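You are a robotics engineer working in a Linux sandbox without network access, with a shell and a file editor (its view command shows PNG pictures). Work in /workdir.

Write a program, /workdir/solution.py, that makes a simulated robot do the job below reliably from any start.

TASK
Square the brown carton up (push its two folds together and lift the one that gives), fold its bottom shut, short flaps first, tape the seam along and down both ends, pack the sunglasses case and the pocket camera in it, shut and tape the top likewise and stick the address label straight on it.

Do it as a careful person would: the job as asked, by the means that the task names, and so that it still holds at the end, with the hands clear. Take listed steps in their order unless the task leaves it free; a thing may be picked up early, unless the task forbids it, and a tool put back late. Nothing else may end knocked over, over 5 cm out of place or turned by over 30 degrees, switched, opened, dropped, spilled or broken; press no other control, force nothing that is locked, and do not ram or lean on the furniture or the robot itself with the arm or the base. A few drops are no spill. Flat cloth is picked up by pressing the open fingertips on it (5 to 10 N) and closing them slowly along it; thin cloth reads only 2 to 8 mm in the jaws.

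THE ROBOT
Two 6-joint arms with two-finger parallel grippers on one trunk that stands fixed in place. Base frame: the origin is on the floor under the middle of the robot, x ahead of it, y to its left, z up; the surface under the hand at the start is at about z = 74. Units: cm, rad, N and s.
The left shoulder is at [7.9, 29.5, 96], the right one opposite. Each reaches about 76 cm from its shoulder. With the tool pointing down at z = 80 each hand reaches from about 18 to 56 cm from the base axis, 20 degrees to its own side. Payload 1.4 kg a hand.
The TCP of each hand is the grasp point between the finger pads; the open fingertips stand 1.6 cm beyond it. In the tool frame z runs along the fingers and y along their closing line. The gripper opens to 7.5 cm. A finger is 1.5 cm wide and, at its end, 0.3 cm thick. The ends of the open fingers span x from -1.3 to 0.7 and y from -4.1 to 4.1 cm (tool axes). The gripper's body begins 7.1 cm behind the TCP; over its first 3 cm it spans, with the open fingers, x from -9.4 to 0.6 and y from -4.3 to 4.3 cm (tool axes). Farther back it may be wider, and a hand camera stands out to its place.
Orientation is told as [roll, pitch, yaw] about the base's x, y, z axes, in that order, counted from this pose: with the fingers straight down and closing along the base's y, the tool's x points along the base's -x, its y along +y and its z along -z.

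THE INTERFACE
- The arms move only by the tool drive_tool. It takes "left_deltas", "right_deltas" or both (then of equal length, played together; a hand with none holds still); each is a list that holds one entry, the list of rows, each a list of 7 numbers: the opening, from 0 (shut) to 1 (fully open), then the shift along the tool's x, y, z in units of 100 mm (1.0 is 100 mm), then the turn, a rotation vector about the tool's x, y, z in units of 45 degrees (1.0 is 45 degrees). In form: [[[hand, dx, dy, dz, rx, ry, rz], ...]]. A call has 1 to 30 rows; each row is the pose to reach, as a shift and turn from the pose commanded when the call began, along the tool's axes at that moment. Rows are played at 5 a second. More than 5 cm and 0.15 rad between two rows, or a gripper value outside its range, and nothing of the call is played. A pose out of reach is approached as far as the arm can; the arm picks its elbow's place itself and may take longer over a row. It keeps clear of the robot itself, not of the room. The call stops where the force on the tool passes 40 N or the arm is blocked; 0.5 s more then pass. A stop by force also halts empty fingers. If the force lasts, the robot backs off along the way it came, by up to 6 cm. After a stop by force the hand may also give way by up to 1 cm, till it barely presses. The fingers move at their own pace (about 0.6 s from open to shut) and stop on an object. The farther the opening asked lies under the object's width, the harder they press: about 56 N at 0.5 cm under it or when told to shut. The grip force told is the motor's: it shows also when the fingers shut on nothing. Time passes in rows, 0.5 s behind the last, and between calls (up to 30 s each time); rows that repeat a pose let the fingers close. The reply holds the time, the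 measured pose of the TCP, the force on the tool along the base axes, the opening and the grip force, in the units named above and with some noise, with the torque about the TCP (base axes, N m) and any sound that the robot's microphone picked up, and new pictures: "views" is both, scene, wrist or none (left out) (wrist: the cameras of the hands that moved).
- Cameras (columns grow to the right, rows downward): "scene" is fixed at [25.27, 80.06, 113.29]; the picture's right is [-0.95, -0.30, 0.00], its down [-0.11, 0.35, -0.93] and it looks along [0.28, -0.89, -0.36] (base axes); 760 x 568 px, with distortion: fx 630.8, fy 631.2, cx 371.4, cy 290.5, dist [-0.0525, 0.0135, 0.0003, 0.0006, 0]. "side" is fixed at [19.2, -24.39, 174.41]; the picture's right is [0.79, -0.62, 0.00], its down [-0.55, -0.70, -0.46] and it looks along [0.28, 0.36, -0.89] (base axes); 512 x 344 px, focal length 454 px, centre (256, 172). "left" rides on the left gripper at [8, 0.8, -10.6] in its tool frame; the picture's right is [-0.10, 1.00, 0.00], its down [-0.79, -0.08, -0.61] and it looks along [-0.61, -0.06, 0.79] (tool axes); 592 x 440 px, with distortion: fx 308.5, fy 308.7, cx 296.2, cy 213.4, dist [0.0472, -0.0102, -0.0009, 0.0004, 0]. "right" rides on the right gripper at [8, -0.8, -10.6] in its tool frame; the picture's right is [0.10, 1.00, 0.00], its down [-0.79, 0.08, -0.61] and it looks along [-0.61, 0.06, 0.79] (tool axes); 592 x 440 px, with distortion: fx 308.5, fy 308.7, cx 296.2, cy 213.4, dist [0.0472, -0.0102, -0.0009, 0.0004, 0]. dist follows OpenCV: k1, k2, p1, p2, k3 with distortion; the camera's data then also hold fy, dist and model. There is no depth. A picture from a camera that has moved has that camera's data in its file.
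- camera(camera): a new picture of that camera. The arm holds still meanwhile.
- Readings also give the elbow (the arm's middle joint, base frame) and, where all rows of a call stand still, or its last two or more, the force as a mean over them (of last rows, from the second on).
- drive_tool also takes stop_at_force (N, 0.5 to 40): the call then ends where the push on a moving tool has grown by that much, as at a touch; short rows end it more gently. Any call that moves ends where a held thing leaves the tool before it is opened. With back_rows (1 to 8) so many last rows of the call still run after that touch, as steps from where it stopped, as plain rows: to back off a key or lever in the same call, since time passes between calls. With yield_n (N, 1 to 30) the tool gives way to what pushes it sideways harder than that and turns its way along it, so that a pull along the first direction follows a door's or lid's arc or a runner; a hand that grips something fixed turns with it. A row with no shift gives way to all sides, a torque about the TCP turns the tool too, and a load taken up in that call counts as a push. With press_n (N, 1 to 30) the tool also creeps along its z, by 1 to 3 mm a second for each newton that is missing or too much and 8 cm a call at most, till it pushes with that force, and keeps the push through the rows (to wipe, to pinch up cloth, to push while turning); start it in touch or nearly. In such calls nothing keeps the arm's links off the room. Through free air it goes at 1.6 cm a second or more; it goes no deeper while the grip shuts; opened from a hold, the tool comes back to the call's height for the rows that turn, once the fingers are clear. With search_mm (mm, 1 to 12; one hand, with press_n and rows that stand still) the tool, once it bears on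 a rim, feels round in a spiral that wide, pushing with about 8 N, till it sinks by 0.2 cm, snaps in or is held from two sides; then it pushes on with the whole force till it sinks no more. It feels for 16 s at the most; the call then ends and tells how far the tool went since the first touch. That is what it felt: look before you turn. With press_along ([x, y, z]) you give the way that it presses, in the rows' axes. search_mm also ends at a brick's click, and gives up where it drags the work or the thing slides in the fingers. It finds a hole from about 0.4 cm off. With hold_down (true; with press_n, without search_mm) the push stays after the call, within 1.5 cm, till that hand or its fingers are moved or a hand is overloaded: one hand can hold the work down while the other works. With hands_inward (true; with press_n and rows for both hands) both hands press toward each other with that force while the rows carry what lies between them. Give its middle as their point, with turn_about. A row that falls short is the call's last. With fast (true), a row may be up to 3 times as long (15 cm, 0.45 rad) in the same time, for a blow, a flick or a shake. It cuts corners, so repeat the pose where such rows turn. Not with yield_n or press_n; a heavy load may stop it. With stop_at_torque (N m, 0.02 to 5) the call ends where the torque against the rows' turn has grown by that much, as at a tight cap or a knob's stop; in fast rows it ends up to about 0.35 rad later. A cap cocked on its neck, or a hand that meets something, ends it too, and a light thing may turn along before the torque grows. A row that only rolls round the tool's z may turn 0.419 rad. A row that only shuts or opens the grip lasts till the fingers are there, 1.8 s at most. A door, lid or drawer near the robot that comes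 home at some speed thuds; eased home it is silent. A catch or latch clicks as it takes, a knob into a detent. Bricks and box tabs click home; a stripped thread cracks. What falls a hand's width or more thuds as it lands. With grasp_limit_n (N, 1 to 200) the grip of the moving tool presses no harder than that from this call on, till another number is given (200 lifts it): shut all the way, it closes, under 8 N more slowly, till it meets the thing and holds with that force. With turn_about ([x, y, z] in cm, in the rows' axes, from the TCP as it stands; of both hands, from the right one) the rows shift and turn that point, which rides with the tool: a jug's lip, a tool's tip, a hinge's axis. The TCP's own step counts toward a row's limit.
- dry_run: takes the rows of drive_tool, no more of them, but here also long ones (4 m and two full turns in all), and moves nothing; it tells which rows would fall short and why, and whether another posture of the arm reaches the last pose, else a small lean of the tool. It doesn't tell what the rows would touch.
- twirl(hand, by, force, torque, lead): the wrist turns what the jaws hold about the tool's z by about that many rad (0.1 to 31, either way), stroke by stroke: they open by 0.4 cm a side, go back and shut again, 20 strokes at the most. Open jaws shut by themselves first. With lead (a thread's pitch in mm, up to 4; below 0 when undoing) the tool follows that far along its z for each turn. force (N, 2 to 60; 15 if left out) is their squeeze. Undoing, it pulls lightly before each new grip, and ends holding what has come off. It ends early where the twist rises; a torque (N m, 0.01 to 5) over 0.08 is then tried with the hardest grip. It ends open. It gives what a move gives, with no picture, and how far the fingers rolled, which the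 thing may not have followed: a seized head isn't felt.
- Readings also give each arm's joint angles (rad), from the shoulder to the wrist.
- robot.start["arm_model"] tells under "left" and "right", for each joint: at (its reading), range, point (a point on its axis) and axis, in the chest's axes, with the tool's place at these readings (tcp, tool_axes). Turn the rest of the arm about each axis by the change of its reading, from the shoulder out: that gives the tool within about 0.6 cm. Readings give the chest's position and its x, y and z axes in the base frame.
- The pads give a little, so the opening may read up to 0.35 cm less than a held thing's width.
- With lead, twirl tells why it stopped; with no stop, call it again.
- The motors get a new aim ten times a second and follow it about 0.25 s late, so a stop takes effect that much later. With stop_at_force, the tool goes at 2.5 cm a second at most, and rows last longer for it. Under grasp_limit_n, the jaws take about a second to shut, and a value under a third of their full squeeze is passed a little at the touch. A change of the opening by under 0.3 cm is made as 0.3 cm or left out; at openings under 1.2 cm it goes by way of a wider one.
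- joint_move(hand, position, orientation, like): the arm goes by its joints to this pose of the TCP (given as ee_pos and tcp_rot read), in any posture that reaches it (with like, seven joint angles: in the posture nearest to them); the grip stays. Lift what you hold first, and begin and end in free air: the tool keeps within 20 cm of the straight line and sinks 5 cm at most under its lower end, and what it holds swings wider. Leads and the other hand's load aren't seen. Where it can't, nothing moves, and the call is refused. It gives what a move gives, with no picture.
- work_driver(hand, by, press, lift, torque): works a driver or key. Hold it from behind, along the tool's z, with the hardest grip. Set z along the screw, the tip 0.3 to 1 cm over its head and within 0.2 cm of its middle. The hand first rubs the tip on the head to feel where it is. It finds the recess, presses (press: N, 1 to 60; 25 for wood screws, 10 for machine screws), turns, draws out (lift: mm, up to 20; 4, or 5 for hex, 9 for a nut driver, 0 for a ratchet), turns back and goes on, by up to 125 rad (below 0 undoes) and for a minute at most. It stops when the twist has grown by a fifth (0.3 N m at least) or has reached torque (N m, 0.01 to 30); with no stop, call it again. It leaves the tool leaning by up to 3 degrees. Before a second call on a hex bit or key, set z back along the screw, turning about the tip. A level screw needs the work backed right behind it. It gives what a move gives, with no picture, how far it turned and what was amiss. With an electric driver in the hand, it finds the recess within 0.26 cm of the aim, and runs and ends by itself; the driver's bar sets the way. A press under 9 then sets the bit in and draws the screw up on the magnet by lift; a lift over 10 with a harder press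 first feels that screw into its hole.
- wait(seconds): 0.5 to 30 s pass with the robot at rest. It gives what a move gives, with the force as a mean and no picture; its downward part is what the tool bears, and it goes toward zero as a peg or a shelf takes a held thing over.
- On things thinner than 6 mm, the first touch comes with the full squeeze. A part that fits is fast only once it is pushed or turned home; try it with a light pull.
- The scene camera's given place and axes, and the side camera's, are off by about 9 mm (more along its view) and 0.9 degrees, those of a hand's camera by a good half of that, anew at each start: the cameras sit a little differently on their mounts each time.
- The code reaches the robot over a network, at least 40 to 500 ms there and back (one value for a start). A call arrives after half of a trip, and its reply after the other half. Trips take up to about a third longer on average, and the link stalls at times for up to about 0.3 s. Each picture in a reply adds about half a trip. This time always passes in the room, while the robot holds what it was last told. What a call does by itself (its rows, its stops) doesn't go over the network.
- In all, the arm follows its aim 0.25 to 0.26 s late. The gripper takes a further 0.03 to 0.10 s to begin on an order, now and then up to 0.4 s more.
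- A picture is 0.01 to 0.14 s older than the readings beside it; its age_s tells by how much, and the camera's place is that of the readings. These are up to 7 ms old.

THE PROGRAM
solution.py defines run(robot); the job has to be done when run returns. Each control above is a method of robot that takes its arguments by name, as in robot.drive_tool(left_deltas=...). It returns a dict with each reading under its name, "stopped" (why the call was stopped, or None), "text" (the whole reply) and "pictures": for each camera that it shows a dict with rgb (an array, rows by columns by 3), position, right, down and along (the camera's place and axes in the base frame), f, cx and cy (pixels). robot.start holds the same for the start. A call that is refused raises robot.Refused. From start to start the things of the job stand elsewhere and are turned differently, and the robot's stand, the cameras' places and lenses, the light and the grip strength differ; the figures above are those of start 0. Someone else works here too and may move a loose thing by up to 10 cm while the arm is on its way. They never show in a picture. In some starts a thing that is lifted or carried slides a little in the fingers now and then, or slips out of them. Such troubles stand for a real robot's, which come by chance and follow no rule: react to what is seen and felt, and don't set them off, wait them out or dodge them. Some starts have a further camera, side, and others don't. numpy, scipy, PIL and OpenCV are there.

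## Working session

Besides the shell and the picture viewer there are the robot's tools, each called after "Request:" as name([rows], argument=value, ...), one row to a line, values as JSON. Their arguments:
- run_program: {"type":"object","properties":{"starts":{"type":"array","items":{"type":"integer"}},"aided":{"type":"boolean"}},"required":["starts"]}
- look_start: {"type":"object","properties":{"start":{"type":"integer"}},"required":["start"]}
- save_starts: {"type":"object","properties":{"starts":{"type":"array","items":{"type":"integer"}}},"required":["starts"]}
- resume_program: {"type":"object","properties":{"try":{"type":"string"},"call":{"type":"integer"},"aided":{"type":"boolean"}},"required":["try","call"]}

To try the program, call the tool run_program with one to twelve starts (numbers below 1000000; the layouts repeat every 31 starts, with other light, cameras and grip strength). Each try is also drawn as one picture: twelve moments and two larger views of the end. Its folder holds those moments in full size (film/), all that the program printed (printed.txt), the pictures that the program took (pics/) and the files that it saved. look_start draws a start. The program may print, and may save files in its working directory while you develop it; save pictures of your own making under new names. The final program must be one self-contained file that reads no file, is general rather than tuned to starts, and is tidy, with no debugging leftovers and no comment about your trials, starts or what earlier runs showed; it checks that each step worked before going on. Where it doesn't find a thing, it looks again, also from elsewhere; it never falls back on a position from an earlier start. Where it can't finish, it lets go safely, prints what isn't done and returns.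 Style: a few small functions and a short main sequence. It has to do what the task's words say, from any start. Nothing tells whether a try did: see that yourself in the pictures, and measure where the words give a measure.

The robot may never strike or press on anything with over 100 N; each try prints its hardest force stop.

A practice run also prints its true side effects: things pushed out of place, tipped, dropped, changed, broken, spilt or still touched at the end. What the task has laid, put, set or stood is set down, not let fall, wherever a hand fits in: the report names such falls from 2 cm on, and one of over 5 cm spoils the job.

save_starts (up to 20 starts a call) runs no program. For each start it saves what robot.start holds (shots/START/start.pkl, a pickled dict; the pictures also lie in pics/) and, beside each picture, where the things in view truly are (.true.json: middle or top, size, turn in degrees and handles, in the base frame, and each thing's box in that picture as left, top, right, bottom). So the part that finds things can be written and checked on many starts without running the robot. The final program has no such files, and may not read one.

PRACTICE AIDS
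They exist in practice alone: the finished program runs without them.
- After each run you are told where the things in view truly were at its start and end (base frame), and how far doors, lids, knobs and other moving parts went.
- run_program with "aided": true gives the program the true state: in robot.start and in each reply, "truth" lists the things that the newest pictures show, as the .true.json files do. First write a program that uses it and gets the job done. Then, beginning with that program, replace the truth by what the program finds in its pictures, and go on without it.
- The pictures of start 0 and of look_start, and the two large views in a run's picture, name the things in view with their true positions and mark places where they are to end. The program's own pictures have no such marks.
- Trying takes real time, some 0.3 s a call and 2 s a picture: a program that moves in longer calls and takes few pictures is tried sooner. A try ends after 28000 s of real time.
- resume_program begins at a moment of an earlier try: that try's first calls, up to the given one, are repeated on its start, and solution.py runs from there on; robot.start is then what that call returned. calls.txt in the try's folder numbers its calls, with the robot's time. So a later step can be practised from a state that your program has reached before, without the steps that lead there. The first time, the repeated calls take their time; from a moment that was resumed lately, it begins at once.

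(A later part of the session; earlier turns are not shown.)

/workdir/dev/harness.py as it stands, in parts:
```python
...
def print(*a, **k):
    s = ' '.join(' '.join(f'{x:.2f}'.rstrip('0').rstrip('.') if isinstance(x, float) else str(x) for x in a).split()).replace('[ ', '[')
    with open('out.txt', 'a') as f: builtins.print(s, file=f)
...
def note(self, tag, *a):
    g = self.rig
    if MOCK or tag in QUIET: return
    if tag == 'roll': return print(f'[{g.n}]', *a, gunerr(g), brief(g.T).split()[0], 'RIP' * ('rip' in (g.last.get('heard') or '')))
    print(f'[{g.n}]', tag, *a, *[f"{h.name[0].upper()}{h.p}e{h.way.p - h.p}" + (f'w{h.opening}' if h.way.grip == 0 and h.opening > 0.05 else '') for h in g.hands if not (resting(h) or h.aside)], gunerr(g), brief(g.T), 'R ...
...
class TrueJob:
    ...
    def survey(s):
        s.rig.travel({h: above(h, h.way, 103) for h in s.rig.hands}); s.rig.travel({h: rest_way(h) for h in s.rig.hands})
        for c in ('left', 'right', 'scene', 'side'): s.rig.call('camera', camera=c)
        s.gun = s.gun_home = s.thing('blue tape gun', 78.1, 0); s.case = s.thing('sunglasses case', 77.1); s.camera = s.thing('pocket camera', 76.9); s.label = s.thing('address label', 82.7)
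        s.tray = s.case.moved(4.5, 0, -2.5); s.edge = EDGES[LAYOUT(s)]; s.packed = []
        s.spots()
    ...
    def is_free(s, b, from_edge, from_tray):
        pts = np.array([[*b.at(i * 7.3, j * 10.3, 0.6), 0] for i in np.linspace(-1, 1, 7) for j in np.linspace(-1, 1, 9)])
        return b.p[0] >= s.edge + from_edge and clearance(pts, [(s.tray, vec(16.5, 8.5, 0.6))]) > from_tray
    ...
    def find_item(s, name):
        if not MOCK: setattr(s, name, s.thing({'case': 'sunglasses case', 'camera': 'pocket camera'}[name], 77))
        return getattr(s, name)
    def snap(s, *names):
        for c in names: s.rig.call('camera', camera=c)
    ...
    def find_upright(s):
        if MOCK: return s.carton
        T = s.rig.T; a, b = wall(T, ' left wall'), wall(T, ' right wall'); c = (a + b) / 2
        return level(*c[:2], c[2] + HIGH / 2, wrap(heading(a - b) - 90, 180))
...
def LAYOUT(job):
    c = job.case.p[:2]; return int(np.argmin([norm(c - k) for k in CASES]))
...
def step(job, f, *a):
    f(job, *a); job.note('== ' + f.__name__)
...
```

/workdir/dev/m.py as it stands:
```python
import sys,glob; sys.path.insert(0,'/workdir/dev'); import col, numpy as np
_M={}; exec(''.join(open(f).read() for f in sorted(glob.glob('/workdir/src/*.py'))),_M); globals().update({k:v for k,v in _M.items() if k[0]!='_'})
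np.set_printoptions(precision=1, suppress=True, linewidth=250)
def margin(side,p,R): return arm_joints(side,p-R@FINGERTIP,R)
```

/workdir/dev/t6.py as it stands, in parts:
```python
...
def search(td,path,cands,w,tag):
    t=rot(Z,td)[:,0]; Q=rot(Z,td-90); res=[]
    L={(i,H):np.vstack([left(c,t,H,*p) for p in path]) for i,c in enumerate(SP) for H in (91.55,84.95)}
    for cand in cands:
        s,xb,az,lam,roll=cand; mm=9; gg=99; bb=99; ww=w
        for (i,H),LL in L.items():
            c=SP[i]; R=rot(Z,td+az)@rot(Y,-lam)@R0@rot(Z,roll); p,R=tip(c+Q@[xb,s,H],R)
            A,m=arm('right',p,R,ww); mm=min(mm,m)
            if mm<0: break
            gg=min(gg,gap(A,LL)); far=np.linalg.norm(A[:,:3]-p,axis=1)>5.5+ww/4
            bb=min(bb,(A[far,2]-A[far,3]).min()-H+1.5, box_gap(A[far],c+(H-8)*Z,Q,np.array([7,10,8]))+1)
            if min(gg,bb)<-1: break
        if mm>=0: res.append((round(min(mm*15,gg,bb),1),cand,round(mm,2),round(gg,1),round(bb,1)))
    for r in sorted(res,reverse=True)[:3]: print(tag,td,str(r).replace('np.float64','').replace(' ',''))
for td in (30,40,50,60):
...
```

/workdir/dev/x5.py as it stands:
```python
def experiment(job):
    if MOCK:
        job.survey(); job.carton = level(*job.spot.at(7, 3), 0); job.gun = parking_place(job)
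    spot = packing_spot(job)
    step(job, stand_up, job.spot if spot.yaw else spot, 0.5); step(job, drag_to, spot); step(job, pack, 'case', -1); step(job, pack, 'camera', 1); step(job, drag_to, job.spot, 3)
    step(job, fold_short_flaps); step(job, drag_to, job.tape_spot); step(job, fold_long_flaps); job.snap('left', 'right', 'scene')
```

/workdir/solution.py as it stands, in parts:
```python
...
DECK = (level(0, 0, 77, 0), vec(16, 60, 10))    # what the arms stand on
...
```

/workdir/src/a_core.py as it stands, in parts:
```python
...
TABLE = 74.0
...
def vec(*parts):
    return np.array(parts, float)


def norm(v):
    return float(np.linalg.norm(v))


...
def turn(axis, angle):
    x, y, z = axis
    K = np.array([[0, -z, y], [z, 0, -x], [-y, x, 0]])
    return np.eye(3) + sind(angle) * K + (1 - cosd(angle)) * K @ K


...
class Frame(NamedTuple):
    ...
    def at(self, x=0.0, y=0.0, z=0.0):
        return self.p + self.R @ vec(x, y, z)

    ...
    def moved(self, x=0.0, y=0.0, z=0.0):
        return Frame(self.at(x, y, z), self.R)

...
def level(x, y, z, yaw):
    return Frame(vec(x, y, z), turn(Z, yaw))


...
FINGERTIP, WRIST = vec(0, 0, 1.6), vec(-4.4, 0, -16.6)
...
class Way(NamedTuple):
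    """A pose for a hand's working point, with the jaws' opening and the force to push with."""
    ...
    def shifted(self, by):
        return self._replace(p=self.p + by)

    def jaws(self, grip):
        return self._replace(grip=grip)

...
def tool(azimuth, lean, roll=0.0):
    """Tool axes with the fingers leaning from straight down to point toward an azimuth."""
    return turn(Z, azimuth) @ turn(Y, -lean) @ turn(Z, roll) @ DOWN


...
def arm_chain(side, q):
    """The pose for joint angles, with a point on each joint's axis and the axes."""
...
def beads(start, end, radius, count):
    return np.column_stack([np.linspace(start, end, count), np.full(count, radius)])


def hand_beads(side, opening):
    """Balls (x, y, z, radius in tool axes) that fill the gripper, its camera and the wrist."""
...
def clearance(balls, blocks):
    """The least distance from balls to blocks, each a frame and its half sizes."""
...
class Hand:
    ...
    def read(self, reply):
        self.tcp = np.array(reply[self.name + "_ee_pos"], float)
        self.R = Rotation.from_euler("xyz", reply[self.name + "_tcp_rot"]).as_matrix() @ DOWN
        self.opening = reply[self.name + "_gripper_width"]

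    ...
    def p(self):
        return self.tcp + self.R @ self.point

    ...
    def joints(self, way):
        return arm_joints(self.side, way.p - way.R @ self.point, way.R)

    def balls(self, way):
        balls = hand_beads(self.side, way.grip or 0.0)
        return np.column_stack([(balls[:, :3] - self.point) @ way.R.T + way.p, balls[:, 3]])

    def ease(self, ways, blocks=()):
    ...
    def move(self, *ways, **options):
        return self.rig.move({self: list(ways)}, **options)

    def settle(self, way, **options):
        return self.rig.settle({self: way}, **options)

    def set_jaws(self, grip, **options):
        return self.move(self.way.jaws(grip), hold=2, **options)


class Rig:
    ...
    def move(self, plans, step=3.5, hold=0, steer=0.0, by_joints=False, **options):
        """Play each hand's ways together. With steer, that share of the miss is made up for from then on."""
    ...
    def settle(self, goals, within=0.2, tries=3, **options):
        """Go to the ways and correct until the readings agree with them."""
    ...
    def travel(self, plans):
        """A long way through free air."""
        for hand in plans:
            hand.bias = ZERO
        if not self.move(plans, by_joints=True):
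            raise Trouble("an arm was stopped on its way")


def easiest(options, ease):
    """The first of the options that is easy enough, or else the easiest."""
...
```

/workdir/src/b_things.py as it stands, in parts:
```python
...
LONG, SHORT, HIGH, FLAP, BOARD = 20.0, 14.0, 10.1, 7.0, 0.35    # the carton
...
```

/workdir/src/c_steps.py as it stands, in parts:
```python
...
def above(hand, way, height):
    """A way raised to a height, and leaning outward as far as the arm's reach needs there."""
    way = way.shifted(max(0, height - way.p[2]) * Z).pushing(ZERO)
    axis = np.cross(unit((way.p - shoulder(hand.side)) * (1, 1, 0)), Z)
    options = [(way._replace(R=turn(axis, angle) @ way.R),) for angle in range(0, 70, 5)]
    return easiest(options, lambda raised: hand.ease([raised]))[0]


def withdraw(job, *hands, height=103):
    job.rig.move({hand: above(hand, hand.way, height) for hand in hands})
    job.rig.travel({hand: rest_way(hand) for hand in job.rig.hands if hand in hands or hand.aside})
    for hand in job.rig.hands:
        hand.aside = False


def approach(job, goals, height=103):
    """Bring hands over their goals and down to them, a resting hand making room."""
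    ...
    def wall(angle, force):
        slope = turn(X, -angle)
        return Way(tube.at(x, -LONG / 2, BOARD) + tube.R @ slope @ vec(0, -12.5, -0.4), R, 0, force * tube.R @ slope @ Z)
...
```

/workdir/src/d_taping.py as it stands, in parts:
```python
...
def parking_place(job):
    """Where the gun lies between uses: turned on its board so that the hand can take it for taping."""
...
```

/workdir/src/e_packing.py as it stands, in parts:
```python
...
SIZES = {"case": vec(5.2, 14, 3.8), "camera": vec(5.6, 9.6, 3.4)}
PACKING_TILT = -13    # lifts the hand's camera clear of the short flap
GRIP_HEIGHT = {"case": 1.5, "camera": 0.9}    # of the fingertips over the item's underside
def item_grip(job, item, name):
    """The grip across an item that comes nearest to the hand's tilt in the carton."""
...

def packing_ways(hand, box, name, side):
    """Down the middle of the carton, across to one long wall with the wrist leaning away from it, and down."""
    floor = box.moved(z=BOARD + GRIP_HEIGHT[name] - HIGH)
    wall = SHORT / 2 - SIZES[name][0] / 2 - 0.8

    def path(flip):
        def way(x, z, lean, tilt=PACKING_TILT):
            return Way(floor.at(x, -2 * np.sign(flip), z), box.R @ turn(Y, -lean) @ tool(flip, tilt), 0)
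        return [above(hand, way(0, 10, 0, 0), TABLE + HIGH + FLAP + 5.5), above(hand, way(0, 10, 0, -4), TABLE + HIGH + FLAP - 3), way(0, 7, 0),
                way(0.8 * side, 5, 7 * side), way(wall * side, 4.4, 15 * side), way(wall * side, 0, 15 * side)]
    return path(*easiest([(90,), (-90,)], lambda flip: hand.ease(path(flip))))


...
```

View /workdir/runs/049_start15/film.png

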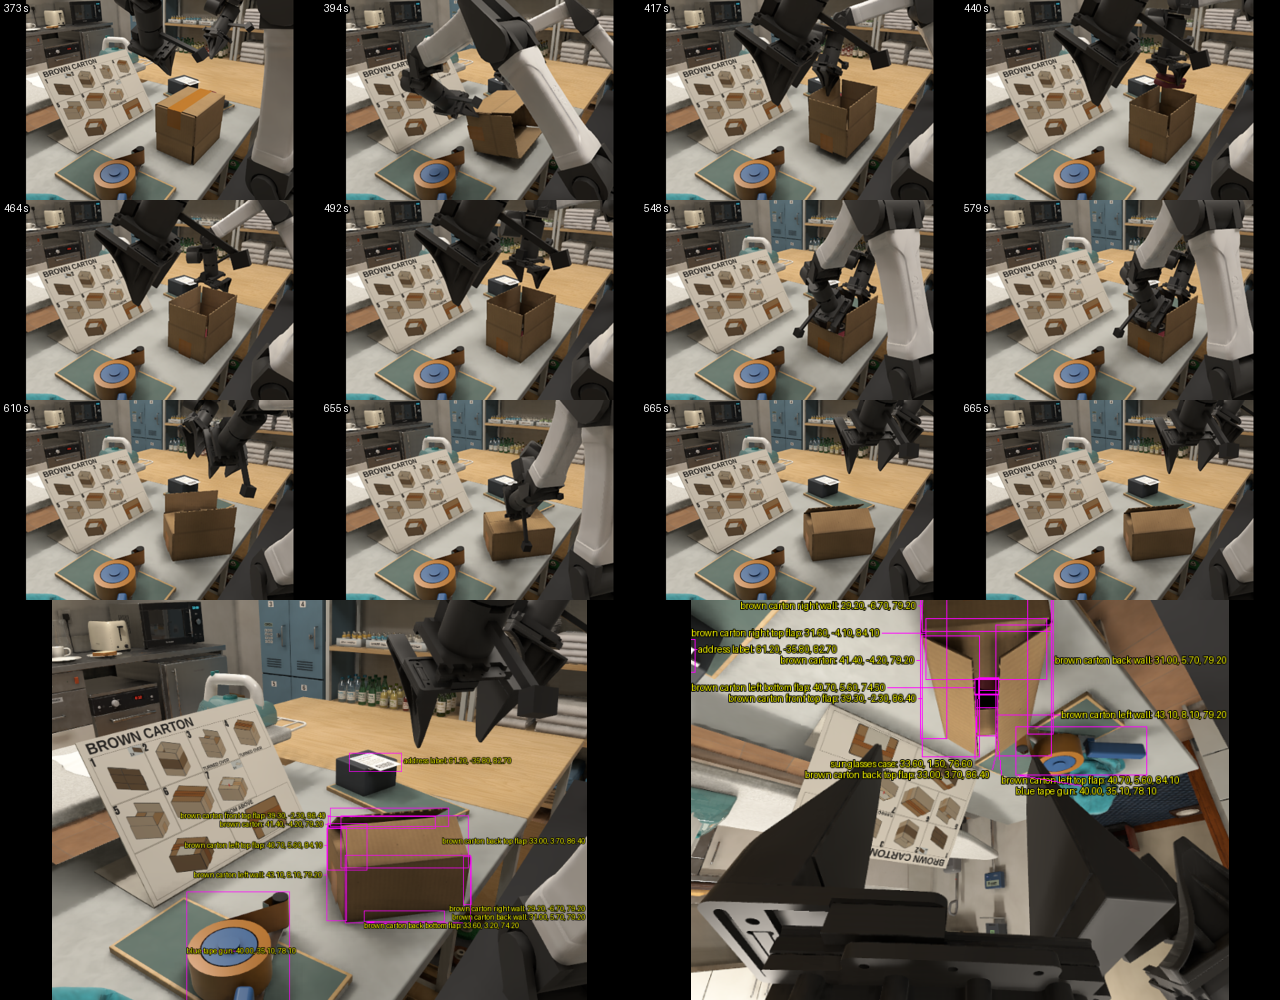

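```bash
cd /workdir && python3 - <<'EOF'
s=open('src/a_core.py').read()
s=s.replace('''        balls = hand_beads(self.side, way.grip or 0.0)
        return np.column_stack([(balls[:, :3] - self.point) @ way.R.T + way.p, balls[:, 3]])
''','''        """Balls that fill the hand at a way, and the wrist's motor that stands out behind it."""
        balls = hand_beads(self.side, way.grip or 0.0)
        _, _, points, axes = arm_chain(self.side, self.joints(way)[0])
        return np.vstack([np.column_stack([(balls[:, :3] - self.point) @ way.R.T + way.p, balls[:, 3]]),
                          beads(points[4] + 3 * axes[4], points[4] + 7.6 * axes[4], 2.9, 3)])
''')
open('src/a_core.py','w').write(s)
s=open('src/e_packing.py').read()
a=s.index('def packing_ways')
s=s[:a]+'''def in_carton(box, x, height, lean, grip=0.0, tilt=PACKING_TILT):
    """The fingertips over the carton's floor, with the wrist leaning back from the far wall."""
    return Way(box.at(x, 2, BOARD + height - HIGH), box.R @ turn(Y, -lean) @ tool(-90, tilt), grip)


def packing_spot(job):
    """The free place nearest to the work spot where the right hand fits down into the carton."""
    def ease(spot):
        if not job.is_free(spot, 4.5, 1.5):
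            return -100
        box = spot.moved(z=HIGH + BOARD)
        ways = [in_carton(box, *way) for way in ((0.5, 1.5, 9), (0.5, 8, 8), (3.3, 1, 15), (5, 5.5, 18), (-1.2, 2.5, 6))]
        return min(job.rig.right.joints(way)[1] for way in ways) / 4
    shifts = sorted(itertools.product((0, -2, -4, -6), range(6, -12, -2), (35, 45)), key=lambda shift: norm(vec(*shift) / (1, 1, 4)))
    return easiest([(level(*job.spot.at(dx, dy), yaw),) for dx, dy, yaw in shifts], ease)[0]


def pack(job, name, x, lean):
    """Set an item down on the carton's floor. Tells where the carton is."""
    hand, box = job.rig.right, job.find_upright()
    grip = item_grip(job, job.find_item(name), name)
    approach(job, {hand: above(hand, grip, grip.p[2] + 7)}, 98)
    hand.move(grip.shifted(3 * Z), grip, step=2, hold=1)
    hand.set_jaws(0, grasp_limit_n=30)
    job.note("gripped", job.rig.T[{"case": "sunglasses case", "camera": "pocket camera"}[name]]["centre"])
    job.packed.append(name)
    over = above(hand, in_carton(box, 0.5, 10, 8), TABLE + HIGH + FLAP + 6)
    hand.move(grip.jaws(0).shifted(3 * Z), above(hand, grip.jaws(0), over.p[2] + 1), step=2.5)
    job.rig.travel({hand: over})
    hand.settle(over)
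    job.note("over")
    job.snap("right")
    height = GRIP_HEIGHT[name]
    for way in (above(hand, in_carton(box, 0.5, 10, 8), TABLE + HIGH + 4), in_carton(box, 0.7, 8, 8), in_carton(box, x, height + 4.4, lean), in_carton(box, x, height + 0.2, lean)):
        hand.move(way, step=1.5, hold=1, steer=0.3)
        job.note("down", job.rig.T[{"case": "sunglasses case", "camera": "pocket camera"}[name]]["centre"])
    hand.set_jaws(SIZES[name][0] + 0.7)
    job.note("released", job.rig.T[{"case": "sunglasses case", "camera": "pocket camera"}[name]]["centre"])
    hand.move(in_carton(box, x, 5.5, lean, None), step=2)
    return box


def leave_carton(job, box):
    hand = job.rig.right
    way = in_carton(box, 0.5, 8, 8, 2)
    hand.move(way, above(hand, way, TABLE + HIGH + 4), above(hand, way, TABLE + HIGH + FLAP + 3), step=2)
    withdraw(job, hand)


def pack_both(job):
    """The case goes down in the middle and is slid to the near wall, the camera beside it."""
    hand = job.rig.right
    box = pack(job, "case", 0.5, 9)
    hand.move(*(in_carton(box, *way) for way in ((1.5, 5.5, 10), (5, 5.5, 18), (5, 2.5, 18), (-1.2, 2.5, 6), (-0.5, 5.5, 6))), step=1.2)
    job.note("slid", job.rig.T["sunglasses case"]["centre"])
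    leave_carton(job, box)
    leave_carton(job, pack(job, "camera", 3.3, 15))
'''
open('src/e_packing.py','w').write(s)
open('dev/x5.py','w').write('''def experiment(job):
    if MOCK:
        job.survey(); job.carton = job.spot.moved(z=10.6); job.gun = parking_place(job)
    spot = packing_spot(job)
    if MOCK: builtins.print(LAYOUT(job), spot.p - job.spot.p, round(spot.yaw), end='; ')
    step(job, drag_to, spot); step(job, pack_both); step(job, drag_to, job.spot, 3)
    step(job, fold_short_flaps); step(job, drag_to, job.tape_spot); step(job, fold_long_flaps); job.snap('left', 'right', 'scene')
''')
EOF
dev/mk x5.py 049 230 && dev/mock; cd dev; cat > t7.py <<'EOF'
from m import *
class H(Hand):
    def __init__(s): s.side=-1; s.point=FINGERTIP
h=H()
def walls(B):
    W=lambda x,y,hx,hy:(B.moved(x,y,8.7),vec(hx,hy,8.75))
    return [[W(0,10.17,7,.17)],[W(0,-10.17,7,.17)],[W(7.17,0,.17,10)],[W(-7.17,0,.17,10)]]
for yaw in (35,45):
  B=level(35,0,74,yaw); box=B.moved(z=10.45)
  for w in ((0.5,8,8,5.6),(0.5,1.7,9,5.2),(5,5.5,18,0),(5,2.5,18,0),(-1.2,2.5,6,0),(3.3,5.3,15,5.6),(3.3,1.1,15,5.6)):
    way=in_carton(box,*w); print(yaw,w,[round(clearance(h.balls(way),b),1) for b in walls(B)],h.joints(way)[1].round())
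EOF
python3 t7.py | sed 's/np.float64//g'
```

```text
0 [0. 0. 0.] 35; 1 [0. 0. 0.] 35; 2 [0. 0. 0.] 35; 3 [0. 2. 0.] 35; 12 [0. 2. 0.] 35; 13 [0. 0. 0.] 35; 14 [0. 2. 0.] 35; 15 [0. 0. 0.] 35; 20 [0. 0. 0.] 35; 21 [0. 0. 0.] 35; 22 [0. 0. 0.] 35; 23 [0. 0. 0.] 35; 24 [0. 0. 0.] 35; 25 [0. 0. 0.] 35; 26 [0. 0. 0.] 35; 27 [0. 0. 0.] 35; calls 113 seconds 190.4
pack r.reach 1 0:1.6@884
pack r.things 30 1:-1.4@885 2:-1.4@885 3:-1.4@885 4:-1.4@885 6:-1.4@885
35 (0.5, 8, 8, 5.6) [(4.2), (0.8), (2.0), (0.9)] 26.0
35 (0.5, 1.7, 9, 5.2) [(0.9), (0.8), (0.3), (0.9)] 26.0
35 (5, 5.5, 18, 0) [(1.7), (0.8), (-0.3), (5.0)] 26.0
35 (5, 2.5, 18, 0) [(0.9), (0.8), (-0.3), (4.1)] 26.0
35 (-1.2, 2.5, 6, 0) [(0.9), (0.8), (1.2), (0.4)] 26.0
35 (3.3, 5.3, 15, 5.6) [(1.7), (0.8), (0.1), (2.8)] 26.0
35 (3.3, 1.1, 15, 5.6) [(0.9), (0.8), (-0.2), (2.8)] 26.0
45 (0.5, 8, 8, 5.6) [(4.2), (0.8), (2.0), (0.9)] 36.0
45 (0.5, 1.7, 9, 5.2) [(0.9), (0.6), (0.0), (0.9)] 36.0
45 (5, 5.5, 18, 0) [(1.7), (0.8), (-0.3), (5.0)] 36.0
45 (5, 2.5, 18, 0) [(0.9), (0.8), (-0.3), (4.1)] 36.0
45 (-1.2, 2.5, 6, 0) [(0.9), (0.8), (0.9), (0.4)] 37.0
45 (3.3, 5.3, 15, 5.6) [(1.7), (0.8), (0.1), (2.8)] 36.0
45 (3.3, 1.1, 15, 5.6) [(0.9), (0.5), (-0.5), (2.8)] 36.0
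```

```bash
cd /workdir && sed -i 's/(5, 5.5, 18), (5, 2.5, 18), (-1.2/(4.8, 5.5, 20), (4.8, 2.5, 20), (-1.2/; s/pack(job, "camera", 3.3, 15)/pack(job, "camera", 3.3, 17)/; s/pack(job, "case", 0.5, 9)/pack(job, "case", 0.5, 10)/' src/e_packing.py && cat > dev/o <<'EOF'
#!/bin/bash
d=$(ls -d /workdir/runs/* | tail -1); echo $d; cat $d/out.txt | sed 's/ bbf=90//; s/ fbf=90//; s/ lbf=90//; s/ rbf=90//; s/ lw=90//' | cut -c1-${1:-220}
EOF
dev/mk x5.py 049 230 && dev/mock 15
```

```text
15 [0. 0. 0.] 35; calls 113 seconds 187.8
pack r.things 1 15:-1.4@885
```

Request:
resume_program(try="049_start15", call=230, aided=true)

```text
start 15: the program ran to its end; ended at 714 s after 122 calls; force stops 0; side effects: none; picture: runs/050_start15/film.png
truly, at the start (base frame, cm): brown carton middle [42.8, 9.9, 74.2], turned -93.0 degrees; sunglasses case middle [49.8, -32.9, 77.1], turned -105.0 degrees; brown carton inside top [38.3, 10.2, 81.3], turned -93.0 degrees; pocket camera middle [41.8, -30.8, 76.9], turned -105.0 degrees; address label middle [61.2, -35.8, 82.7], turned -105.0 degrees; brown carton left bottom flap middle [34.7, 13.3, 74.8], turned to 0.0 degrees (shut 90.0, open 0.0); brown carton front bottom flap middle [34.1, 10.4, 74.2], turned to 0.0 degrees (shut 90.0, open 0.0); brown carton left wall middle [42.9, 12.9, 74.8], turned to 2.0 degrees (shut 90.0, open 0.0); brown carton back bottom flap middle [33.5, -3.6, 75.1], turned to 0.0 degrees (shut 90.0, open 0.0); brown carton back wall middle [42.1, -4.0, 75.1], turned to 178.0 degrees (shut 90.0, open 0.0); brown carton right bottom flap middle [33.7, -6.6, 74.4], turned to -0.0 degrees (shut 90.0, open 0.0); brown carton left top flap middle [51.2, 12.5, 74.8], turned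 to 0.0 degrees (shut 90.0, open 0.0); brown carton right wall middle [41.9, -7.1, 74.4], turned to 2.0 degrees (shut 90.0, open 0.0); brown carton front top flap middle [51.4, 9.5, 74.2], turned to 0.0 degrees (shut 90.0, open 0.0); brown carton back top flap middle [50.7, -4.5, 75.1], turned to 0.0 degrees (shut 90.0, open 0.0); blue tape gun middle [45.5, 31.2, 78.1], turned 4.0 degrees
truly, at the end (base frame, cm): brown carton middle [40.6, -4.0, 79.2], turned -136.0 degrees; sunglasses case middle [33.9, 4.9, 76.6], turned 48.0 degrees; pocket camera middle [39.6, -0.5, 76.3], turned 42.0 degrees; address label middle [61.2, -35.8, 82.7], turned -105.0 degrees; brown carton back top flap middle [32.6, 4.2, 86.4], turned to 53.1 degrees (shut 90.0, open 0.0); brown carton right top flap middle [30.9, -3.5, 84.0], turned to 88.2 degrees (shut 90.0, open 0.0); brown carton front top flap middle [38.6, -2.0, 86.4], turned to 53.1 degrees (shut 90.0, open 0.0); brown carton right wall middle [28.3, -6.0, 79.2], turned to 90.2 degrees (shut 90.0, open 0.0); brown carton left top flap middle [40.3, 5.8, 84.1], turned to 87.2 degrees (shut 90.0, open 0.0); brown carton back wall middle [30.6, 6.3, 79.2], turned to 89.8 degrees (shut 90.0, open 0.0); brown carton left wall middle [42.9, 8.2, 79.2], turned to 90.2 degrees (shut 90.0, open 0.0); brown carton back bottom flap middle [33.1, 3.7, 74.2], turned to 90.0 degrees (shut 90.0, open 0.0); brown carton left bottom flap middle [40.3, 5.8, 74.5], turned to 89.7 degrees (shut 90.0, open 0.0); brown carton front bottom flap middle [38.1, -1.5, 74.2], turned to 90.0 degrees (shut 90.0, open 0.0); blue tape gun middle [40.0, 35.1, 78.1], turned -53.0 degrees; tape gun board middle [46.1, 31.2, 74.6], turned -86.0 degrees
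truly, parts that move: brown carton left bottom flap turns from 90 (shut) to 0 (open) degrees: 0 at the start, 0 to 89.9 on the way, 89.7 at the end; brown carton front bottom flap turns from 90 (shut) to 0 (open) degrees: 0 at the start, 0 to 90.3 on the way, 90 at the end; brown carton left wall turns from 90 (shut) to 0 (open) degrees: 2 at the start, 2 to 90.5 on the way, 90.2 at the end; brown carton back bottom flap turns from 90 (shut) to 0 (open) degrees: 0 at the start, 0 to 90.2 on the way, 90 at the end; brown carton back wall turns from 90 (shut) to 0 (open) degrees: 178 at the start, 89.5 to 178 on the way, 89.8 at the end; brown carton right bottom flap turns from 90 (shut) to 0 (open) degrees: -0 at the start, -0 to 89.9 on the way, 89.7 at the end; brown carton left top flap turns from 90 (shut) to 0 (open) degrees: 0 at the start, 0 to 138.2 on the way, 87.2 at the end; brown carton right wall turns from 90 (shut) to 0 (open) degrees: 2 at the start, 2 to 90.5 on the way, 90.2 at the end
```

```bash
cd /workdir && dev/o | grep -v -e 'short [0-9]' -e pinched -e bent
```

```text
/workdir/runs/050_start15
spots [36. 0. 74.] [36. 0. 74.]
[239] == drag_to C[41.4,2.8,79.2]y-59t90 btf=2 ftf=-1
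[243] gripped [49.7, -32.9, 77.1] R[49.9 -32.9 76.5]e[-0.1 0. 0.2]w5.24 C[41.4,2.8,79.2]y-59t90 btf=2 ftf=-1
[248] over R[34.5 1.2 97.1]e[0. 0. -0.]w5.24 C[41.4,2.8,79.2]y-59t90 btf=2 ftf=-1
[250] down [34.8, 0.2, 89.3] R[34.4 1.2 88.7]e[0.1 -0. -0.6]w5.24 C[41.4,2.8,79.2]y-59t90 btf=2 ftf=-1
[251] down [34.9, 0.3, 83.6] R[34.7 1.2 83. ]e[0. 0. -0.5]w5.24 C[41.4,2.8,79.2]y-59t90 btf=2 ftf=-1
[252] down [34.7, 0.1, 81.4] R[34.4 1.2 80.7]e[0.1 -0. -0.3]w5.24 C[41.6,2.5,79.2]y-60t90 btf=1 ftf=-1 rtf=-2
[253] down [34.7, 0.1, 77.1] R[34.5 1.2 76.5]e[0.1 -0. -0.3]w5.24 C[41.7,2.5,79.2]y-60t90 btf=1 ftf=-1 rtf=-2
[254] released [34.7, 0.2, 76.6] R[34.5 1.3 76.4]e[0. -0.1 -0.2] C[41.7,2.4,79.2]y-60t90 btf=1 ftf=-1 rtf=-2
[256] slid [31.1, -2.0, 76.6] R[33.5 0.7 79.9]e[0.2 -0.1 0.1] C[41.6,2.3,79.2]y-60t90 btf=1 ftf=-1 rtf=-2
[263] gripped [41.7, -30.7, 76.9] R[41.9 -30.9 75.9]e[-0.1 0.1 0.2]w5.67 C[41.6,2.3,79.2]y-60t90 btf=1 ftf=-1 rtf=-2
[268] over R[34.8 0.7 97.1]e[-0.1 -0. 0. ]w5.67 C[41.6,2.3,79.2]y-60t90 btf=1 ftf=-1 rtf=-2
[270] down [35.1, -0.6, 89.3] R[34.7 0.6 88.3]e[0.1 0. -0.2]w5.67 C[41.6,2.3,79.2]y-60t90 btf=1 ftf=-1 rtf=-2
[271] down [35.2, -0.5, 83.7] R[34.8 0.8 82.7]e[0.1 0. -0.2]w5.67 C[41.6,2.3,79.2]y-60t90 btf=1 ftf=-1 rtf=-2
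[272] down [37.1, 0.8, 80.8] R[37. 2.1 79.9]e[0.2 -0.1 -0.1]w5.67 C[41.7,2.2,79.2]y-60t90 btf=1 ftf=-1 rtf=-3
[273] down [37.8, 1.3, 77.6] R[37.5 2.7 76.6]e[-0.4 -0.7 -1. ]w5.64 C[41.9,2.0,79.2]y-61t90 btf=1 ftf=-1 rtf=-2
[274] released [38.2, 1.6, 76.4] R[37.8 2.8 76.7]e[-0.6 -0.7 -1.1] C[41.9,2.1,79.2]y-60t90 btf=1 ftf=-2 rtf=-2
[278] == pack_both C[41.6,1.8,79.2]y-59t90 btf=1 ftf=-1 rtf=-1
[287] == drag_to C[42.1,0.0,79.2]y-90t90 btf=1 ftf=-1 rtf=-1
[319] pressed L[35. 6.2 80.6]e[-0.1 -0.2 0.3] R[34.7 -7.2 81.1]e[-0.2 0.3 -0.1] C[41.9,-0.8,79.2]y-92t90 ftf=-1 ltf=138 rtf=146
[324] == fold_short_flaps C[41.8,-0.8,79.2]y-92t90 ftf=-1 ltf=84 rtf=88
[333] == drag_to C[41.3,-4.2,79.2]y-133t90 ftf=-1 ltf=84 rtf=88
[336] long 5 L[31.3 4.9 90.9]e[-0.5 0.6 -0.7] R[40.7 -4.2 89.6]e[0.5 0.1 0.5] C[41.3,-4.2,79.2]y-133t90 btf=8 ftf=5 ltf=84 rtf=88
[337] long 20 L[32.5 3.8 90.5]e[-0.6 0.7 -0.5] R[40.1 -3.6 89.5]e[0. 0.5 0.4] C[41.3,-4.2,79.2]y-133t90 btf=22 ftf=14 ltf=84 rtf=88
[338] long 35 L[33.6 2.8 89.6]e[-0.7 0.8 -0.2] R[38.9 -2.4 88.9]e[0.2 0.2 0.5] C[41.3,-4.1,79.2]y-133t90 btf=36 ftf=33 ltf=86 rtf=88
[339] long 50 L[34.4 2.1 88.4]e[-0.1 1.2 0.1] R[38. -1.8 88.3]e[-0.3 -0.1 0.3] C[41.1,-4.1,79.2]y-133t90 btf=53 ftf=46 ltf=87 rtf=88
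[340] long 65 L[35.1 2.5 86.4]e[0.6 1. 0.9] R[37.4 -1.5 88.1]e[-1.1 -0.5 -0.7] C[40.7,-4.1,79.2]y-135t90 btf=73 ftf=50 ltf=89 rtf=88
[341] long 80 L[37.1 4.5 84.6]e[-0.5 -1. 1.4] R[36.9 -1.6 87.3]e[-1.5 -0.5 -1.3] C[40.6,-4.0,79.2]y-136t90 btf=90 ftf=59 ltf=90 rtf=90
[342] long 90 L[37.7 3.4 84.6]e[-0.9 0.1 0.5] R[36.4 -2. 86.6]e[-1.2 -0.1 -1.6] C[40.6,-4.0,79.2]y-136t90 btf=90 ftf=68 ltf=90 rtf=90
[344] pressed L[37.3 3.3 84.4]e[-0.6 0.1 0.4] R[34.4 -3. 84.9]e[0.8 1. -0.1] C[40.6,-4.0,79.2]y-136t90 btf=90 ftf=90 ltf=90 rtf=90
[349] == fold_long_flaps C[40.6,-4.0,79.2]y-136t90 btf=53 ftf=53 ltf=87 rtf=88
```

```bash
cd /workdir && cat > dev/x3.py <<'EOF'
def experiment(job):
    if MOCK:
        job.survey(); job.carton = job.tape_spot.moved(z=10.5); step(job, shift_gun, parking_place(job))
    step(job, tape_seam); step(job, shift_gun, job.gun_home); job.snap('left', 'right', 'scene')
EOF
dev/mk x3.py 050 349 && dev/mock
```

```text
calls 98 seconds 169.2
grip_gun l.things 31 0:-1.5@706 1:-1.5@706 2:-1.5@706 3:-1.5@706 4:-1.5@706
tape_seam arms 30 0:0.4@830 14:0.4@830 17:0.4@830 26:0.4@830 27:0.4@830
tape_seam r.things 4 17:-1.5@833 0:-1.4@833 18:-1.0@833 13:-0.8@833
hold_beside_seam r.deck 15 1:-0.9@807 2:-0.9@807 15:-0.9@807 22:-0.9@807 24:-0.9@807
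```

```bash
cd /workdir && sed -n '807p;830p;833p' solution.py; cd dev; cat > t7.py <<'EOF'
from m import *
box=level(36,0,84.5,-42)
for way in (Way(box.at(0,-7,0.45),box.R@tool(90,45),5.6),Way(box.at(0,-7,4.45),box.R@tool(90,45),5.6),Way(box.at(5.7,0,4.45),box.R@tool(135,55,-75),0)):
    B,m=col.arm('right',way.p-way.R@FINGERTIP,way.R,way.grip); B=B[np.linalg.norm(B[:,:3]-way.p,axis=1)<26]
    d=[clearance(b[None],[DECK]) for b in B]; i=np.argmin(d); print(d[i],B[i],i,len(B),margin(-1,way.p,way.R))
EOF
python3 t7.py
```

```text
    hand.move(hand.way.pushing(ZERO).shifted(4 * Z), step=2)
    start = roll_up_wall(hand, box)
    rig.right.move(rig.right.way.pushing(ZERO).shifted(4 * Z), step=2)
4.174897183989756 [ 21.9 -16.9  88.1   1.8] 9 54 (array([ 43. ,  -1.8, 131.8,   5.1,   3.5,   3.5]), np.float64(29.173059640289637))
5.958192770034473 [ 21.9 -16.9  92.1   1.8] 9 54 (array([ 43. ,  -8.1, 126.4,  16.8,   3.5,   3.5]), np.float64(34.57430691100046))
16.517540539152296 [ 33.  -16.4  93.9   1.8] 9 55 (array([17.2, 31.9, 84.2, 44.5, 52.6, -8.9]), np.float64(35.44072090901946))
```

Request:
resume_program(try="050_start15", call=349, aided=true)

```text
start 15: the program ran to its end; ended at 813 s after 56 calls; force stops 0; side effects: parcel gun is still touched; parcel front top is still touched; picture: runs/051_start15/film.png
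truly, at the start (base frame, cm): brown carton middle [42.8, 9.9, 74.2], turned -93.0 degrees; sunglasses case middle [49.8, -32.9, 77.1], turned -105.0 degrees; brown carton inside top [38.3, 10.2, 81.3], turned -93.0 degrees; pocket camera middle [41.8, -30.8, 76.9], turned -105.0 degrees; address label middle [61.2, -35.8, 82.7], turned -105.0 degrees; brown carton left bottom flap middle [34.7, 13.3, 74.8], turned to 0.0 degrees (shut 90.0, open 0.0); brown carton front bottom flap middle [34.1, 10.4, 74.2], turned to 0.0 degrees (shut 90.0, open 0.0); brown carton left wall middle [42.9, 12.9, 74.8], turned to 2.0 degrees (shut 90.0, open 0.0); brown carton back bottom flap middle [33.5, -3.6, 75.1], turned to 0.0 degrees (shut 90.0, open 0.0); brown carton back wall middle [42.1, -4.0, 75.1], turned to 178.0 degrees (shut 90.0, open 0.0); brown carton right bottom flap middle [33.7, -6.6, 74.4], turned to -0.0 degrees (shut 90.0, open 0.0); brown carton left top flap middle [51.2, 12.5, 74.8], turned to 0.0 degrees (shut 90.0, open 0.0); brown carton right wall middle [41.9, -7.1, 74.4], turned to 2.0 degrees (shut 90.0, open 0.0); brown carton front top flap middle [51.4, 9.5, 74.2], turned to 0.0 degrees (shut 90.0, open 0.0); brown carton back top flap middle [50.7, -4.5, 75.1], turned to 0.0 degrees (shut 90.0, open 0.0); blue tape gun middle [45.5, 31.2, 78.1], turned 4.0 degrees
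truly, at the end (base frame, cm): brown carton middle [44.5, -1.2, 79.2], turned -133.0 degrees; sunglasses case middle [37.4, 7.4, 76.6], turned 50.0 degrees; pocket camera middle [43.4, 2.3, 76.3], turned 45.0 degrees; address label middle [61.2, -35.8, 82.7], turned -105.0 degrees; brown carton right top flap middle [34.8, -1.1, 83.9], turned to 90.3 degrees (shut 90.0, open 0.0); brown carton right wall middle [32.4, -3.7, 79.2], turned to 90.1 degrees (shut 90.0, open 0.0); blue tape gun middle [51.6, 17.0, 98.1], turned -135.0 degrees; brown carton front top flap middle [41.9, 1.3, 84.3], turned to 90.4 degrees (shut 90.0, open 0.0); brown carton right bottom flap middle [34.8, -1.1, 74.5], turned to 89.7 degrees (shut 90.0, open 0.0); brown carton back top flap middle [36.7, 6.2, 84.3], turned to 90.3 degrees (shut 90.0, open 0.0); brown carton front bottom flap middle [41.9, 1.3, 74.2], turned to 90.0 degrees (shut 90.0, open 0.0); brown carton back wall middle [34.1, 8.6, 79.2], turned to 89.9 degrees (shut 90.0, open 0.0); brown carton left top flap middle [43.8, 8.6, 83.9], turned to 90.2 degrees (shut 90.0, open 0.0); brown carton back bottom flap middle [36.7, 6.2, 74.2], turned to 90.0 degrees (shut 90.0, open 0.0); brown carton left wall middle [46.2, 11.2, 79.2], turned to 90.1 degrees (shut 90.0, open 0.0); carton leaflet middle [75.3, 8.3, 87.3], turned -90.0 degrees
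truly, parts that move: brown carton left bottom flap turns from 90 (shut) to 0 (open) degrees: 0 at the start, 0 to 89.9 on the way, 89.7 at the end; brown carton front bottom flap turns from 90 (shut) to 0 (open) degrees: 0 at the start, 0 to 90.2 on the way, 90 at the end; brown carton left wall turns from 90 (shut) to 0 (open) degrees: 2 at the start, 2 to 90.5 on the way, 90.1 at the end; brown carton back bottom flap turns from 90 (shut) to 0 (open) degrees: 0 at the start, 0 to 90.3 on the way, 90 at the end; brown carton back wall turns from 90 (shut) to 0 (open) degrees: 178 at the start, 89.5 to 178 on the way, 89.9 at the end; brown carton right bottom flap turns from 90 (shut) to 0 (open) degrees: -0 at the start, -0 to 89.9 on the way, 89.7 at the end; brown carton left top flap turns from 90 (shut) to 0 (open) degrees: 0 at the start, 0 to 138.2 on the way, 90.2 at the end; brown carton right wall turns from 90 (shut) to 0 (open) degrees: 2 at the start, 2 to 90.5 on the way, 90.1 at the end
```

```bash
cd /workdir && dev/o 150
```

```text
/workdir/runs/051_start15
spots [36. 0. 74.] [36. 0. 74.]
[353] gun gripped L[34.8 38.8 75.6]e[0.2 0.1 0.1]w2.19 C[40.6,-4.0,79.2]y-136t90 btf=53 ftf=53 ltf=87 rtf=88
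[360] STOP None ["right hand out of reach, approached as far as the arm can: row 4 (row 4: the arm would meet the robot's body; short by 0.9 cm and 0.
[360] flaps held L[40.2 16.5 92.2]e[-0.1 0.1 -0.5]w2.19 R[30.2 -4.1 84.6]e[0. 0. 0.] g[-0.6 0. 0.4] C[41.5,-3.4,79.2]y-136t90 btf=89 ftf=90 ltf=90 rtf
[365] -1 1.15 45 [-0.4 -0.8 0.4] g[-0.7 -0.3 0.4] C[41.5,-3.4,79.2]y-136t90 RIP
[366] 1.67 0.44 43.33 [-0.2 1. 0.4] g[-0.7 -0.2 0.4] C[41.5,-3.4,79.2]y-136t90 RIP
[367] 4.33 0.44 41.67 [-0.2 3.9 0.3] g[-0.6 -0.2 0.4] C[41.5,-3.4,79.2]y-136t90 RIP
[368] 7 0.44 40 [-0.1 6.8 0.3] g[-0.7 -0.2 0.4] C[41.5,-3.4,79.2]y-136t90 RIP
[369] 8 0.44 38 [-0.1 7.8 0.3] g[-0.7 -0.2 0.3] C[41.6,-3.4,79.2]y-136t90 RIP
[370] 9 0.44 38 [-0.1 8.9 0.2] g[-0.6 -0.2 0.5] C[41.6,-3.4,79.2]y-136t90 RIP
[371] 10 0.44 38 [-0. 10. 0.2] g[-0.7 -0.3 0.4] C[41.6,-3.4,79.2]y-136t90
[372] 11 0.44 38 [-0. 11.1 0.2] g[-0.6 -0.2 0.5] C[41.6,-3.4,79.2]y-136t90 RIP
[373] 12 0.44 38 [-0. 13.8 -1.7] g[-0.5 -0.1 0.3] C[41.6,-3.4,79.2]y-136t90
[374] 14.12 -2.08 33 [0.2 13.9 -2.6] g[-0.6 -0.2 0.3] C[41.6,-3.4,79.2]y-136t90
[375] 13.82 -2.38 30 [0. 13. -2.3] g[-0.4 0.1 0.3] C[41.6,-3.4,79.2]y-136t90
[376] 13 -3.88 30 [0.1 13. -3.7] g[-0.3 0.2 0.3] C[41.6,-3.4,79.2]y-136t90 RIP
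[377] 12.95 -5.68 30 [0.1 12.9 -5.6] g[-0.4 0.2 0.3] C[41.6,-3.4,79.2]y-136t90 RIP
[378] heard snap, rip
[378] 12.92 -5.68 40 [0. 13. -6.1] g[-0.4 0.2 0.3] C[41.6,-3.4,79.2]y-136t90 RIP
[379] heard snap
[383] held beside L[46.8 11.6 88.2]e[-0.1 0.2 0.5]w2.19 R[35.7 -4.5 83.1]e[3.8 1.5 1.6] g[-0.6 -0.2 0.2] C[44.5,-1.2,79.2]y-133t90 btf=90 ftf=90 ltf=9
[385] -11.5 -4.5 80 [-0.9 -7. -5.4] g[-0.6 -0.2 -0.2] C[44.5,-1.2,79.2]y-133t90
[386] -7.02 -4.5 80 [0.4 -6.1 -4.3] g[-0.8 -0.4 -0.1] C[44.5,-1.2,79.2]y-133t90
[387] -6.12 -2.5 80 [0.1 -6. -2.6] g[-0.9 -0.3 -0.1] C[44.5,-1.2,79.2]y-133t90 RIP
[388] -6.12 -0.8 80 [0.1 -6.1 -0.8] g[-0.8 -0.4 -0.2] C[44.5,-1.2,79.2]y-133t90
[389] -6.12 2 80 [0.1 -5.8 2.2] g[-0.5 -0.2 -0.3] C[44.5,-1.2,79.2]y-133t90
[390] -3.92 2 77 [0.3 -3.6 2.4] g[-0.7 -0.3 -0.2] C[44.5,-1.2,79.2]y-133t90
[393] -3.92 1.15 75 [-0.4 -3.8 0.9] g[-0.6 -0.2 0.1] C[44.5,-1.2,79.2]y-133t90
[394] -1.19 0.87 66.25 [-0.2 -1.8 0.7] g[-0.6 -0.3 0.2] C[44.5,-1.2,79.2]y-133t90 RIP
[395] 1.54 0.87 57.5 [-0.3 1.2 0.5] g[-0.6 -0.3 0.3] C[44.5,-1.2,79.2]y-133t90 RIP
[396] 4.27 0.87 48.75 [-0.3 4.2 0.4] g[-0.7 -0.3 0.4] C[44.5,-1.2,79.2]y-133t90 RIP
[397] 7 0.87 40 [-0.2 7. 0.3] g[-0.7 -0.3 0.4] C[44.5,-1.2,79.2]y-133t90 RIP
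[398] 8 0.87 38 [-0.1 8. 0.3] g[-0.6 -0.3 0.4] C[44.5,-1.2,79.2]y-133t90
[399] 9 0.87 38 [0. 9. 0.3] g[-0.6 -0.3 0.4] C[44.5,-1.2,79.2]y-133t90 RIP
[400] 10 0.87 38 [0. 10. 0.3] g[-0.6 -0.2 0.4] C[44.5,-1.2,79.2]y-133t90
[401] 11 0.87 38 [0.1 11. 0.3] g[-0.6 -0.2 0.5] C[44.5,-1.2,79.2]y-133t90 RIP
[402] 12 0.87 38 [0.1 12.1 0.3] g[-0.6 -0.2 0.4] C[44.5,-1.2,79.2]y-133t90 RIP
[403] 13 0.87 38 [0.1 13. 0.3] g[-0.6 -0.2 0.4] C[44.5,-1.2,79.2]y-133t90
[404] 14 0.87 38 [-0. 14. 0.3] g[-0.6 -0.2 0.4] C[44.5,-1.2,79.2]y-133t90 RIP
[405] 15 0.87 38 [-0. 15. 0.3] g[-0.6 -0.2 0.4] C[44.5,-1.2,79.2]y-133t90
run try: experiment(job) ~~~~~~~~~~^^^^^ File "solution.py", line 1033, in experiment step(job, tape_seam); step(job, shift_gun, job.gun_home); job.sn
```

```bash
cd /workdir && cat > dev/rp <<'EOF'
#!/usr/bin/env python3
# rp run a b : readings of calls a..b
import sys,glob,pickle,numpy as np
np.set_printoptions(precision=1,suppress=True)
f=open(sorted(glob.glob(f'/workdir/runs/{sys.argv[1]}*'))[-1]+'/replies.pkl','rb')
while True:
    try: n,r=pickle.load(f)
    except EOFError: break
    if int(sys.argv[2])<=n<=int(sys.argv[3]) and 'left_ee_pos' in r:
        T={t['name']:t for t in r.get('truth') or []}; c=T.get('brown carton',{})
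        print(n,*[f"{h[0]}{np.array(r[h+'_ee_pos'])}F{np.array(r[h+'_contact_force']).round()}w{r[h+'_gripper_width']}" for h in ('left','right')],c.get('centre'),c.get('yaw'),c.get('tilt'),[round(t['now']) for k,t in sorted(T.items()) if 'top flap' in k],r.get('heard') or '')
EOF
chmod +x dev/rp; dev/rp 051 357 360; dev/rp 051 378 384; grep -a STOP runs/051_start15/out.txt; dev/rp 042 150 160 | cut -c1-200
```

```text
357 l[ 51.   26.2 106.6]F[ 0.  1. -3.]w2.19 r[29.8 -4.4 92.9]F[-0. -0.  1.]w5.62 [40.6, -4.0, 79.2] -136.0 90 [53, 53, 87, 88] 
358 l[ 51.   26.2 106.6]F[-0. -0. -4.]w2.19 r[28.9 -5.4 87.3]F[0. 0. 8.]w5.59 [40.6, -4.0, 79.2] -136.0 90 [79, 80, 89, 89] 
359 l[ 51.   26.2 106.6]F[-1. -0. -4.]w2.19 r[29.  -5.1 86. ]F[-7. -4. 23.]w5.56 [40.9, -3.8, 79.2] -136.0 90 [88, 90, 90, 90] 
360 l[ 51.   26.2 106.6]F[-1.  0. -3.]w2.19 r[29.5 -4.8 85.9]F[-9. -5. 29.]w5.56 [41.5, -3.4, 79.2] -136.0 90 [89, 90, 90, 90] 
378 l[54.9 18.8 94.2]F[ 4.  4. -4.]w2.19 r[29.5 -4.8 85.8]F[-9. -4. 30.]w5.56 [41.6, -3.4, 79.2] -136.0 90 [90, 90, 90, 90] snap, rip
379 l[ 55.7  19.5 104.9]F[-0.  1. -5.]w2.19 r[29.5 -4.8 85.8]F[-9. -4. 28.]w5.56 [41.6, -3.4, 79.2] -136.0 90 [90, 90, 90, 90] snap
380 l[ 55.7  19.5 104.9]F[ 0.  0. -5.]w2.19 r[28.9 -5.8 86.4]F[1. 4. 7.]w5.59 [40.8, -4.5, 79.2] -136.0 90 [90, 90, 90, 90] 
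381 l[ 55.7  19.5 104.9]F[-0.  0. -4.]w2.19 r[32.9 -8.1 85.2]F[-3. -1. 11.]w0.73 [41.1, -4.2, 79.2] -136.0 90 [90, 90, 90, 90] 
382 l[ 55.7  19.5 104.9]F[-0. -1. -5.]w2.19 r[36.4 -5.5 84.6]F[-1. -4. 24.]w0.0 [44.5, -1.2, 79.2] -133.0 90 [90, 90, 90, 90] 
383 l[ 55.7  19.5 104.9]F[-1. -1. -5.]w2.19 r[36.1 -5.8 84. ]F[ 1.  0. 29.]w0.0 [44.5, -1.2, 79.2] -133.0 90 [90, 90, 90, 90] 
384 l[ 26.   -9.3 101.1]F[-0.  0. -3.]w2.19 r[36.1 -5.7 84.1]F[ 0.  0. 28.]w0.0 [44.5, -1.2, 79.2] -133.0 90 [90, 90, 90, 90] 
[360] STOP None ["right hand out of reach, approached as far as the arm can: row 4 (row 4: the arm would meet the robot's body; short by 0.9 cm and 0.035 rad)"]
150 l[ 53.   16.2 102.9]F[ 4.  3. -4.]w2.19 r[29.  -5.4 92.6]F[-8. -6. 29.]w5.56 [31.1, 6.0, 86.1] -137.0 90 [-3, 0, 0] 
151 l[ 51.6  15.1 104.2]F[ 4.  3. -3.]w2.19 r[29.  -5.4 92.6]F[-7. -6. 29.]w5.56 [31.1, 6.0, 86.1] -137.0 90 [-3, 0, 0] snap
152 l[ 55.3  18.5 111.9]F[-1.  0. -4.]w2.19 r[29.  -5.4 92.6]F[-8. -6. 28.]w5.56 [31.1, 6.0, 86.1] -137.0 90 [-3, 0, 0] 
153 l[ 55.3  18.5 111.9]F[-1. -0. -4.]w2.19 r[31.3 -2.6 96.3]F[-2. -1. -0.]w5.62 [31.7, 7.0, 86.1] -137.0 90 [-1, 0, 0] 
154 l[ 55.3  18.5 111.9]F[-1. -1. -4.]w2.19 r[41.1 -2.4 96.4]F[-2. -1. -0.]w2.35 [31.7, 7.0, 86.1] -137.0 90 [-1, 0, 0] 
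155 l[ 55.3  18.5 111.9]F[-0.  1. -6.]w2.19 r[39.3 -4.3 92.2]F[-0. -2.  6.]w0.0 [31.6, 7.2, 86.1] -137.0 90 [1, 0, 0] 
156 l[ 55.3  18.5 111.9]F[ 0.  0. -4.]w2.19 r[39.2 -4.3 91.9]F[-0. -0. 15.]w0.0 [31.6, 7.2, 86.1] -137.0 90 [1, 0, 0] 
157 l[ 25.7  -8.8 108. ]F[-0. -0. -3.]w2.19 r[39.2 -4.3 91.9]F[ 0. -1. 15.]w0.0 [31.6, 7.2, 86.1] -137.0 90 [1, 0, 0] 
158 l[ 28.6  -6.  107. ]F[-2. -1. -3.]w2.19 r[39.2 -4.3 91.9]F[ 1.  0. 15.]w0.0 [31.6, 7.2, 86.1] -137.0 90 [1, 0, 0] rip
159 l[ 29.5  -5.3 107.7]F[-2. -4. -4.]w2.19 r[39.2 -4.3 91.9]F[ 0. -1. 15.]w0.0 [31.6, 7.2, 86.1] -137.0 90 [1, 0, 0] 
160 l[ 29.5  -5.  109.3]F[-2. -2. -6.]w2.19 r[39.2 -4.3 91.9]F[ 2. -1. 15.]w0.0 [31.6, 7.2, 86.1] -137.0 90 [1, 0, 0] rip
```

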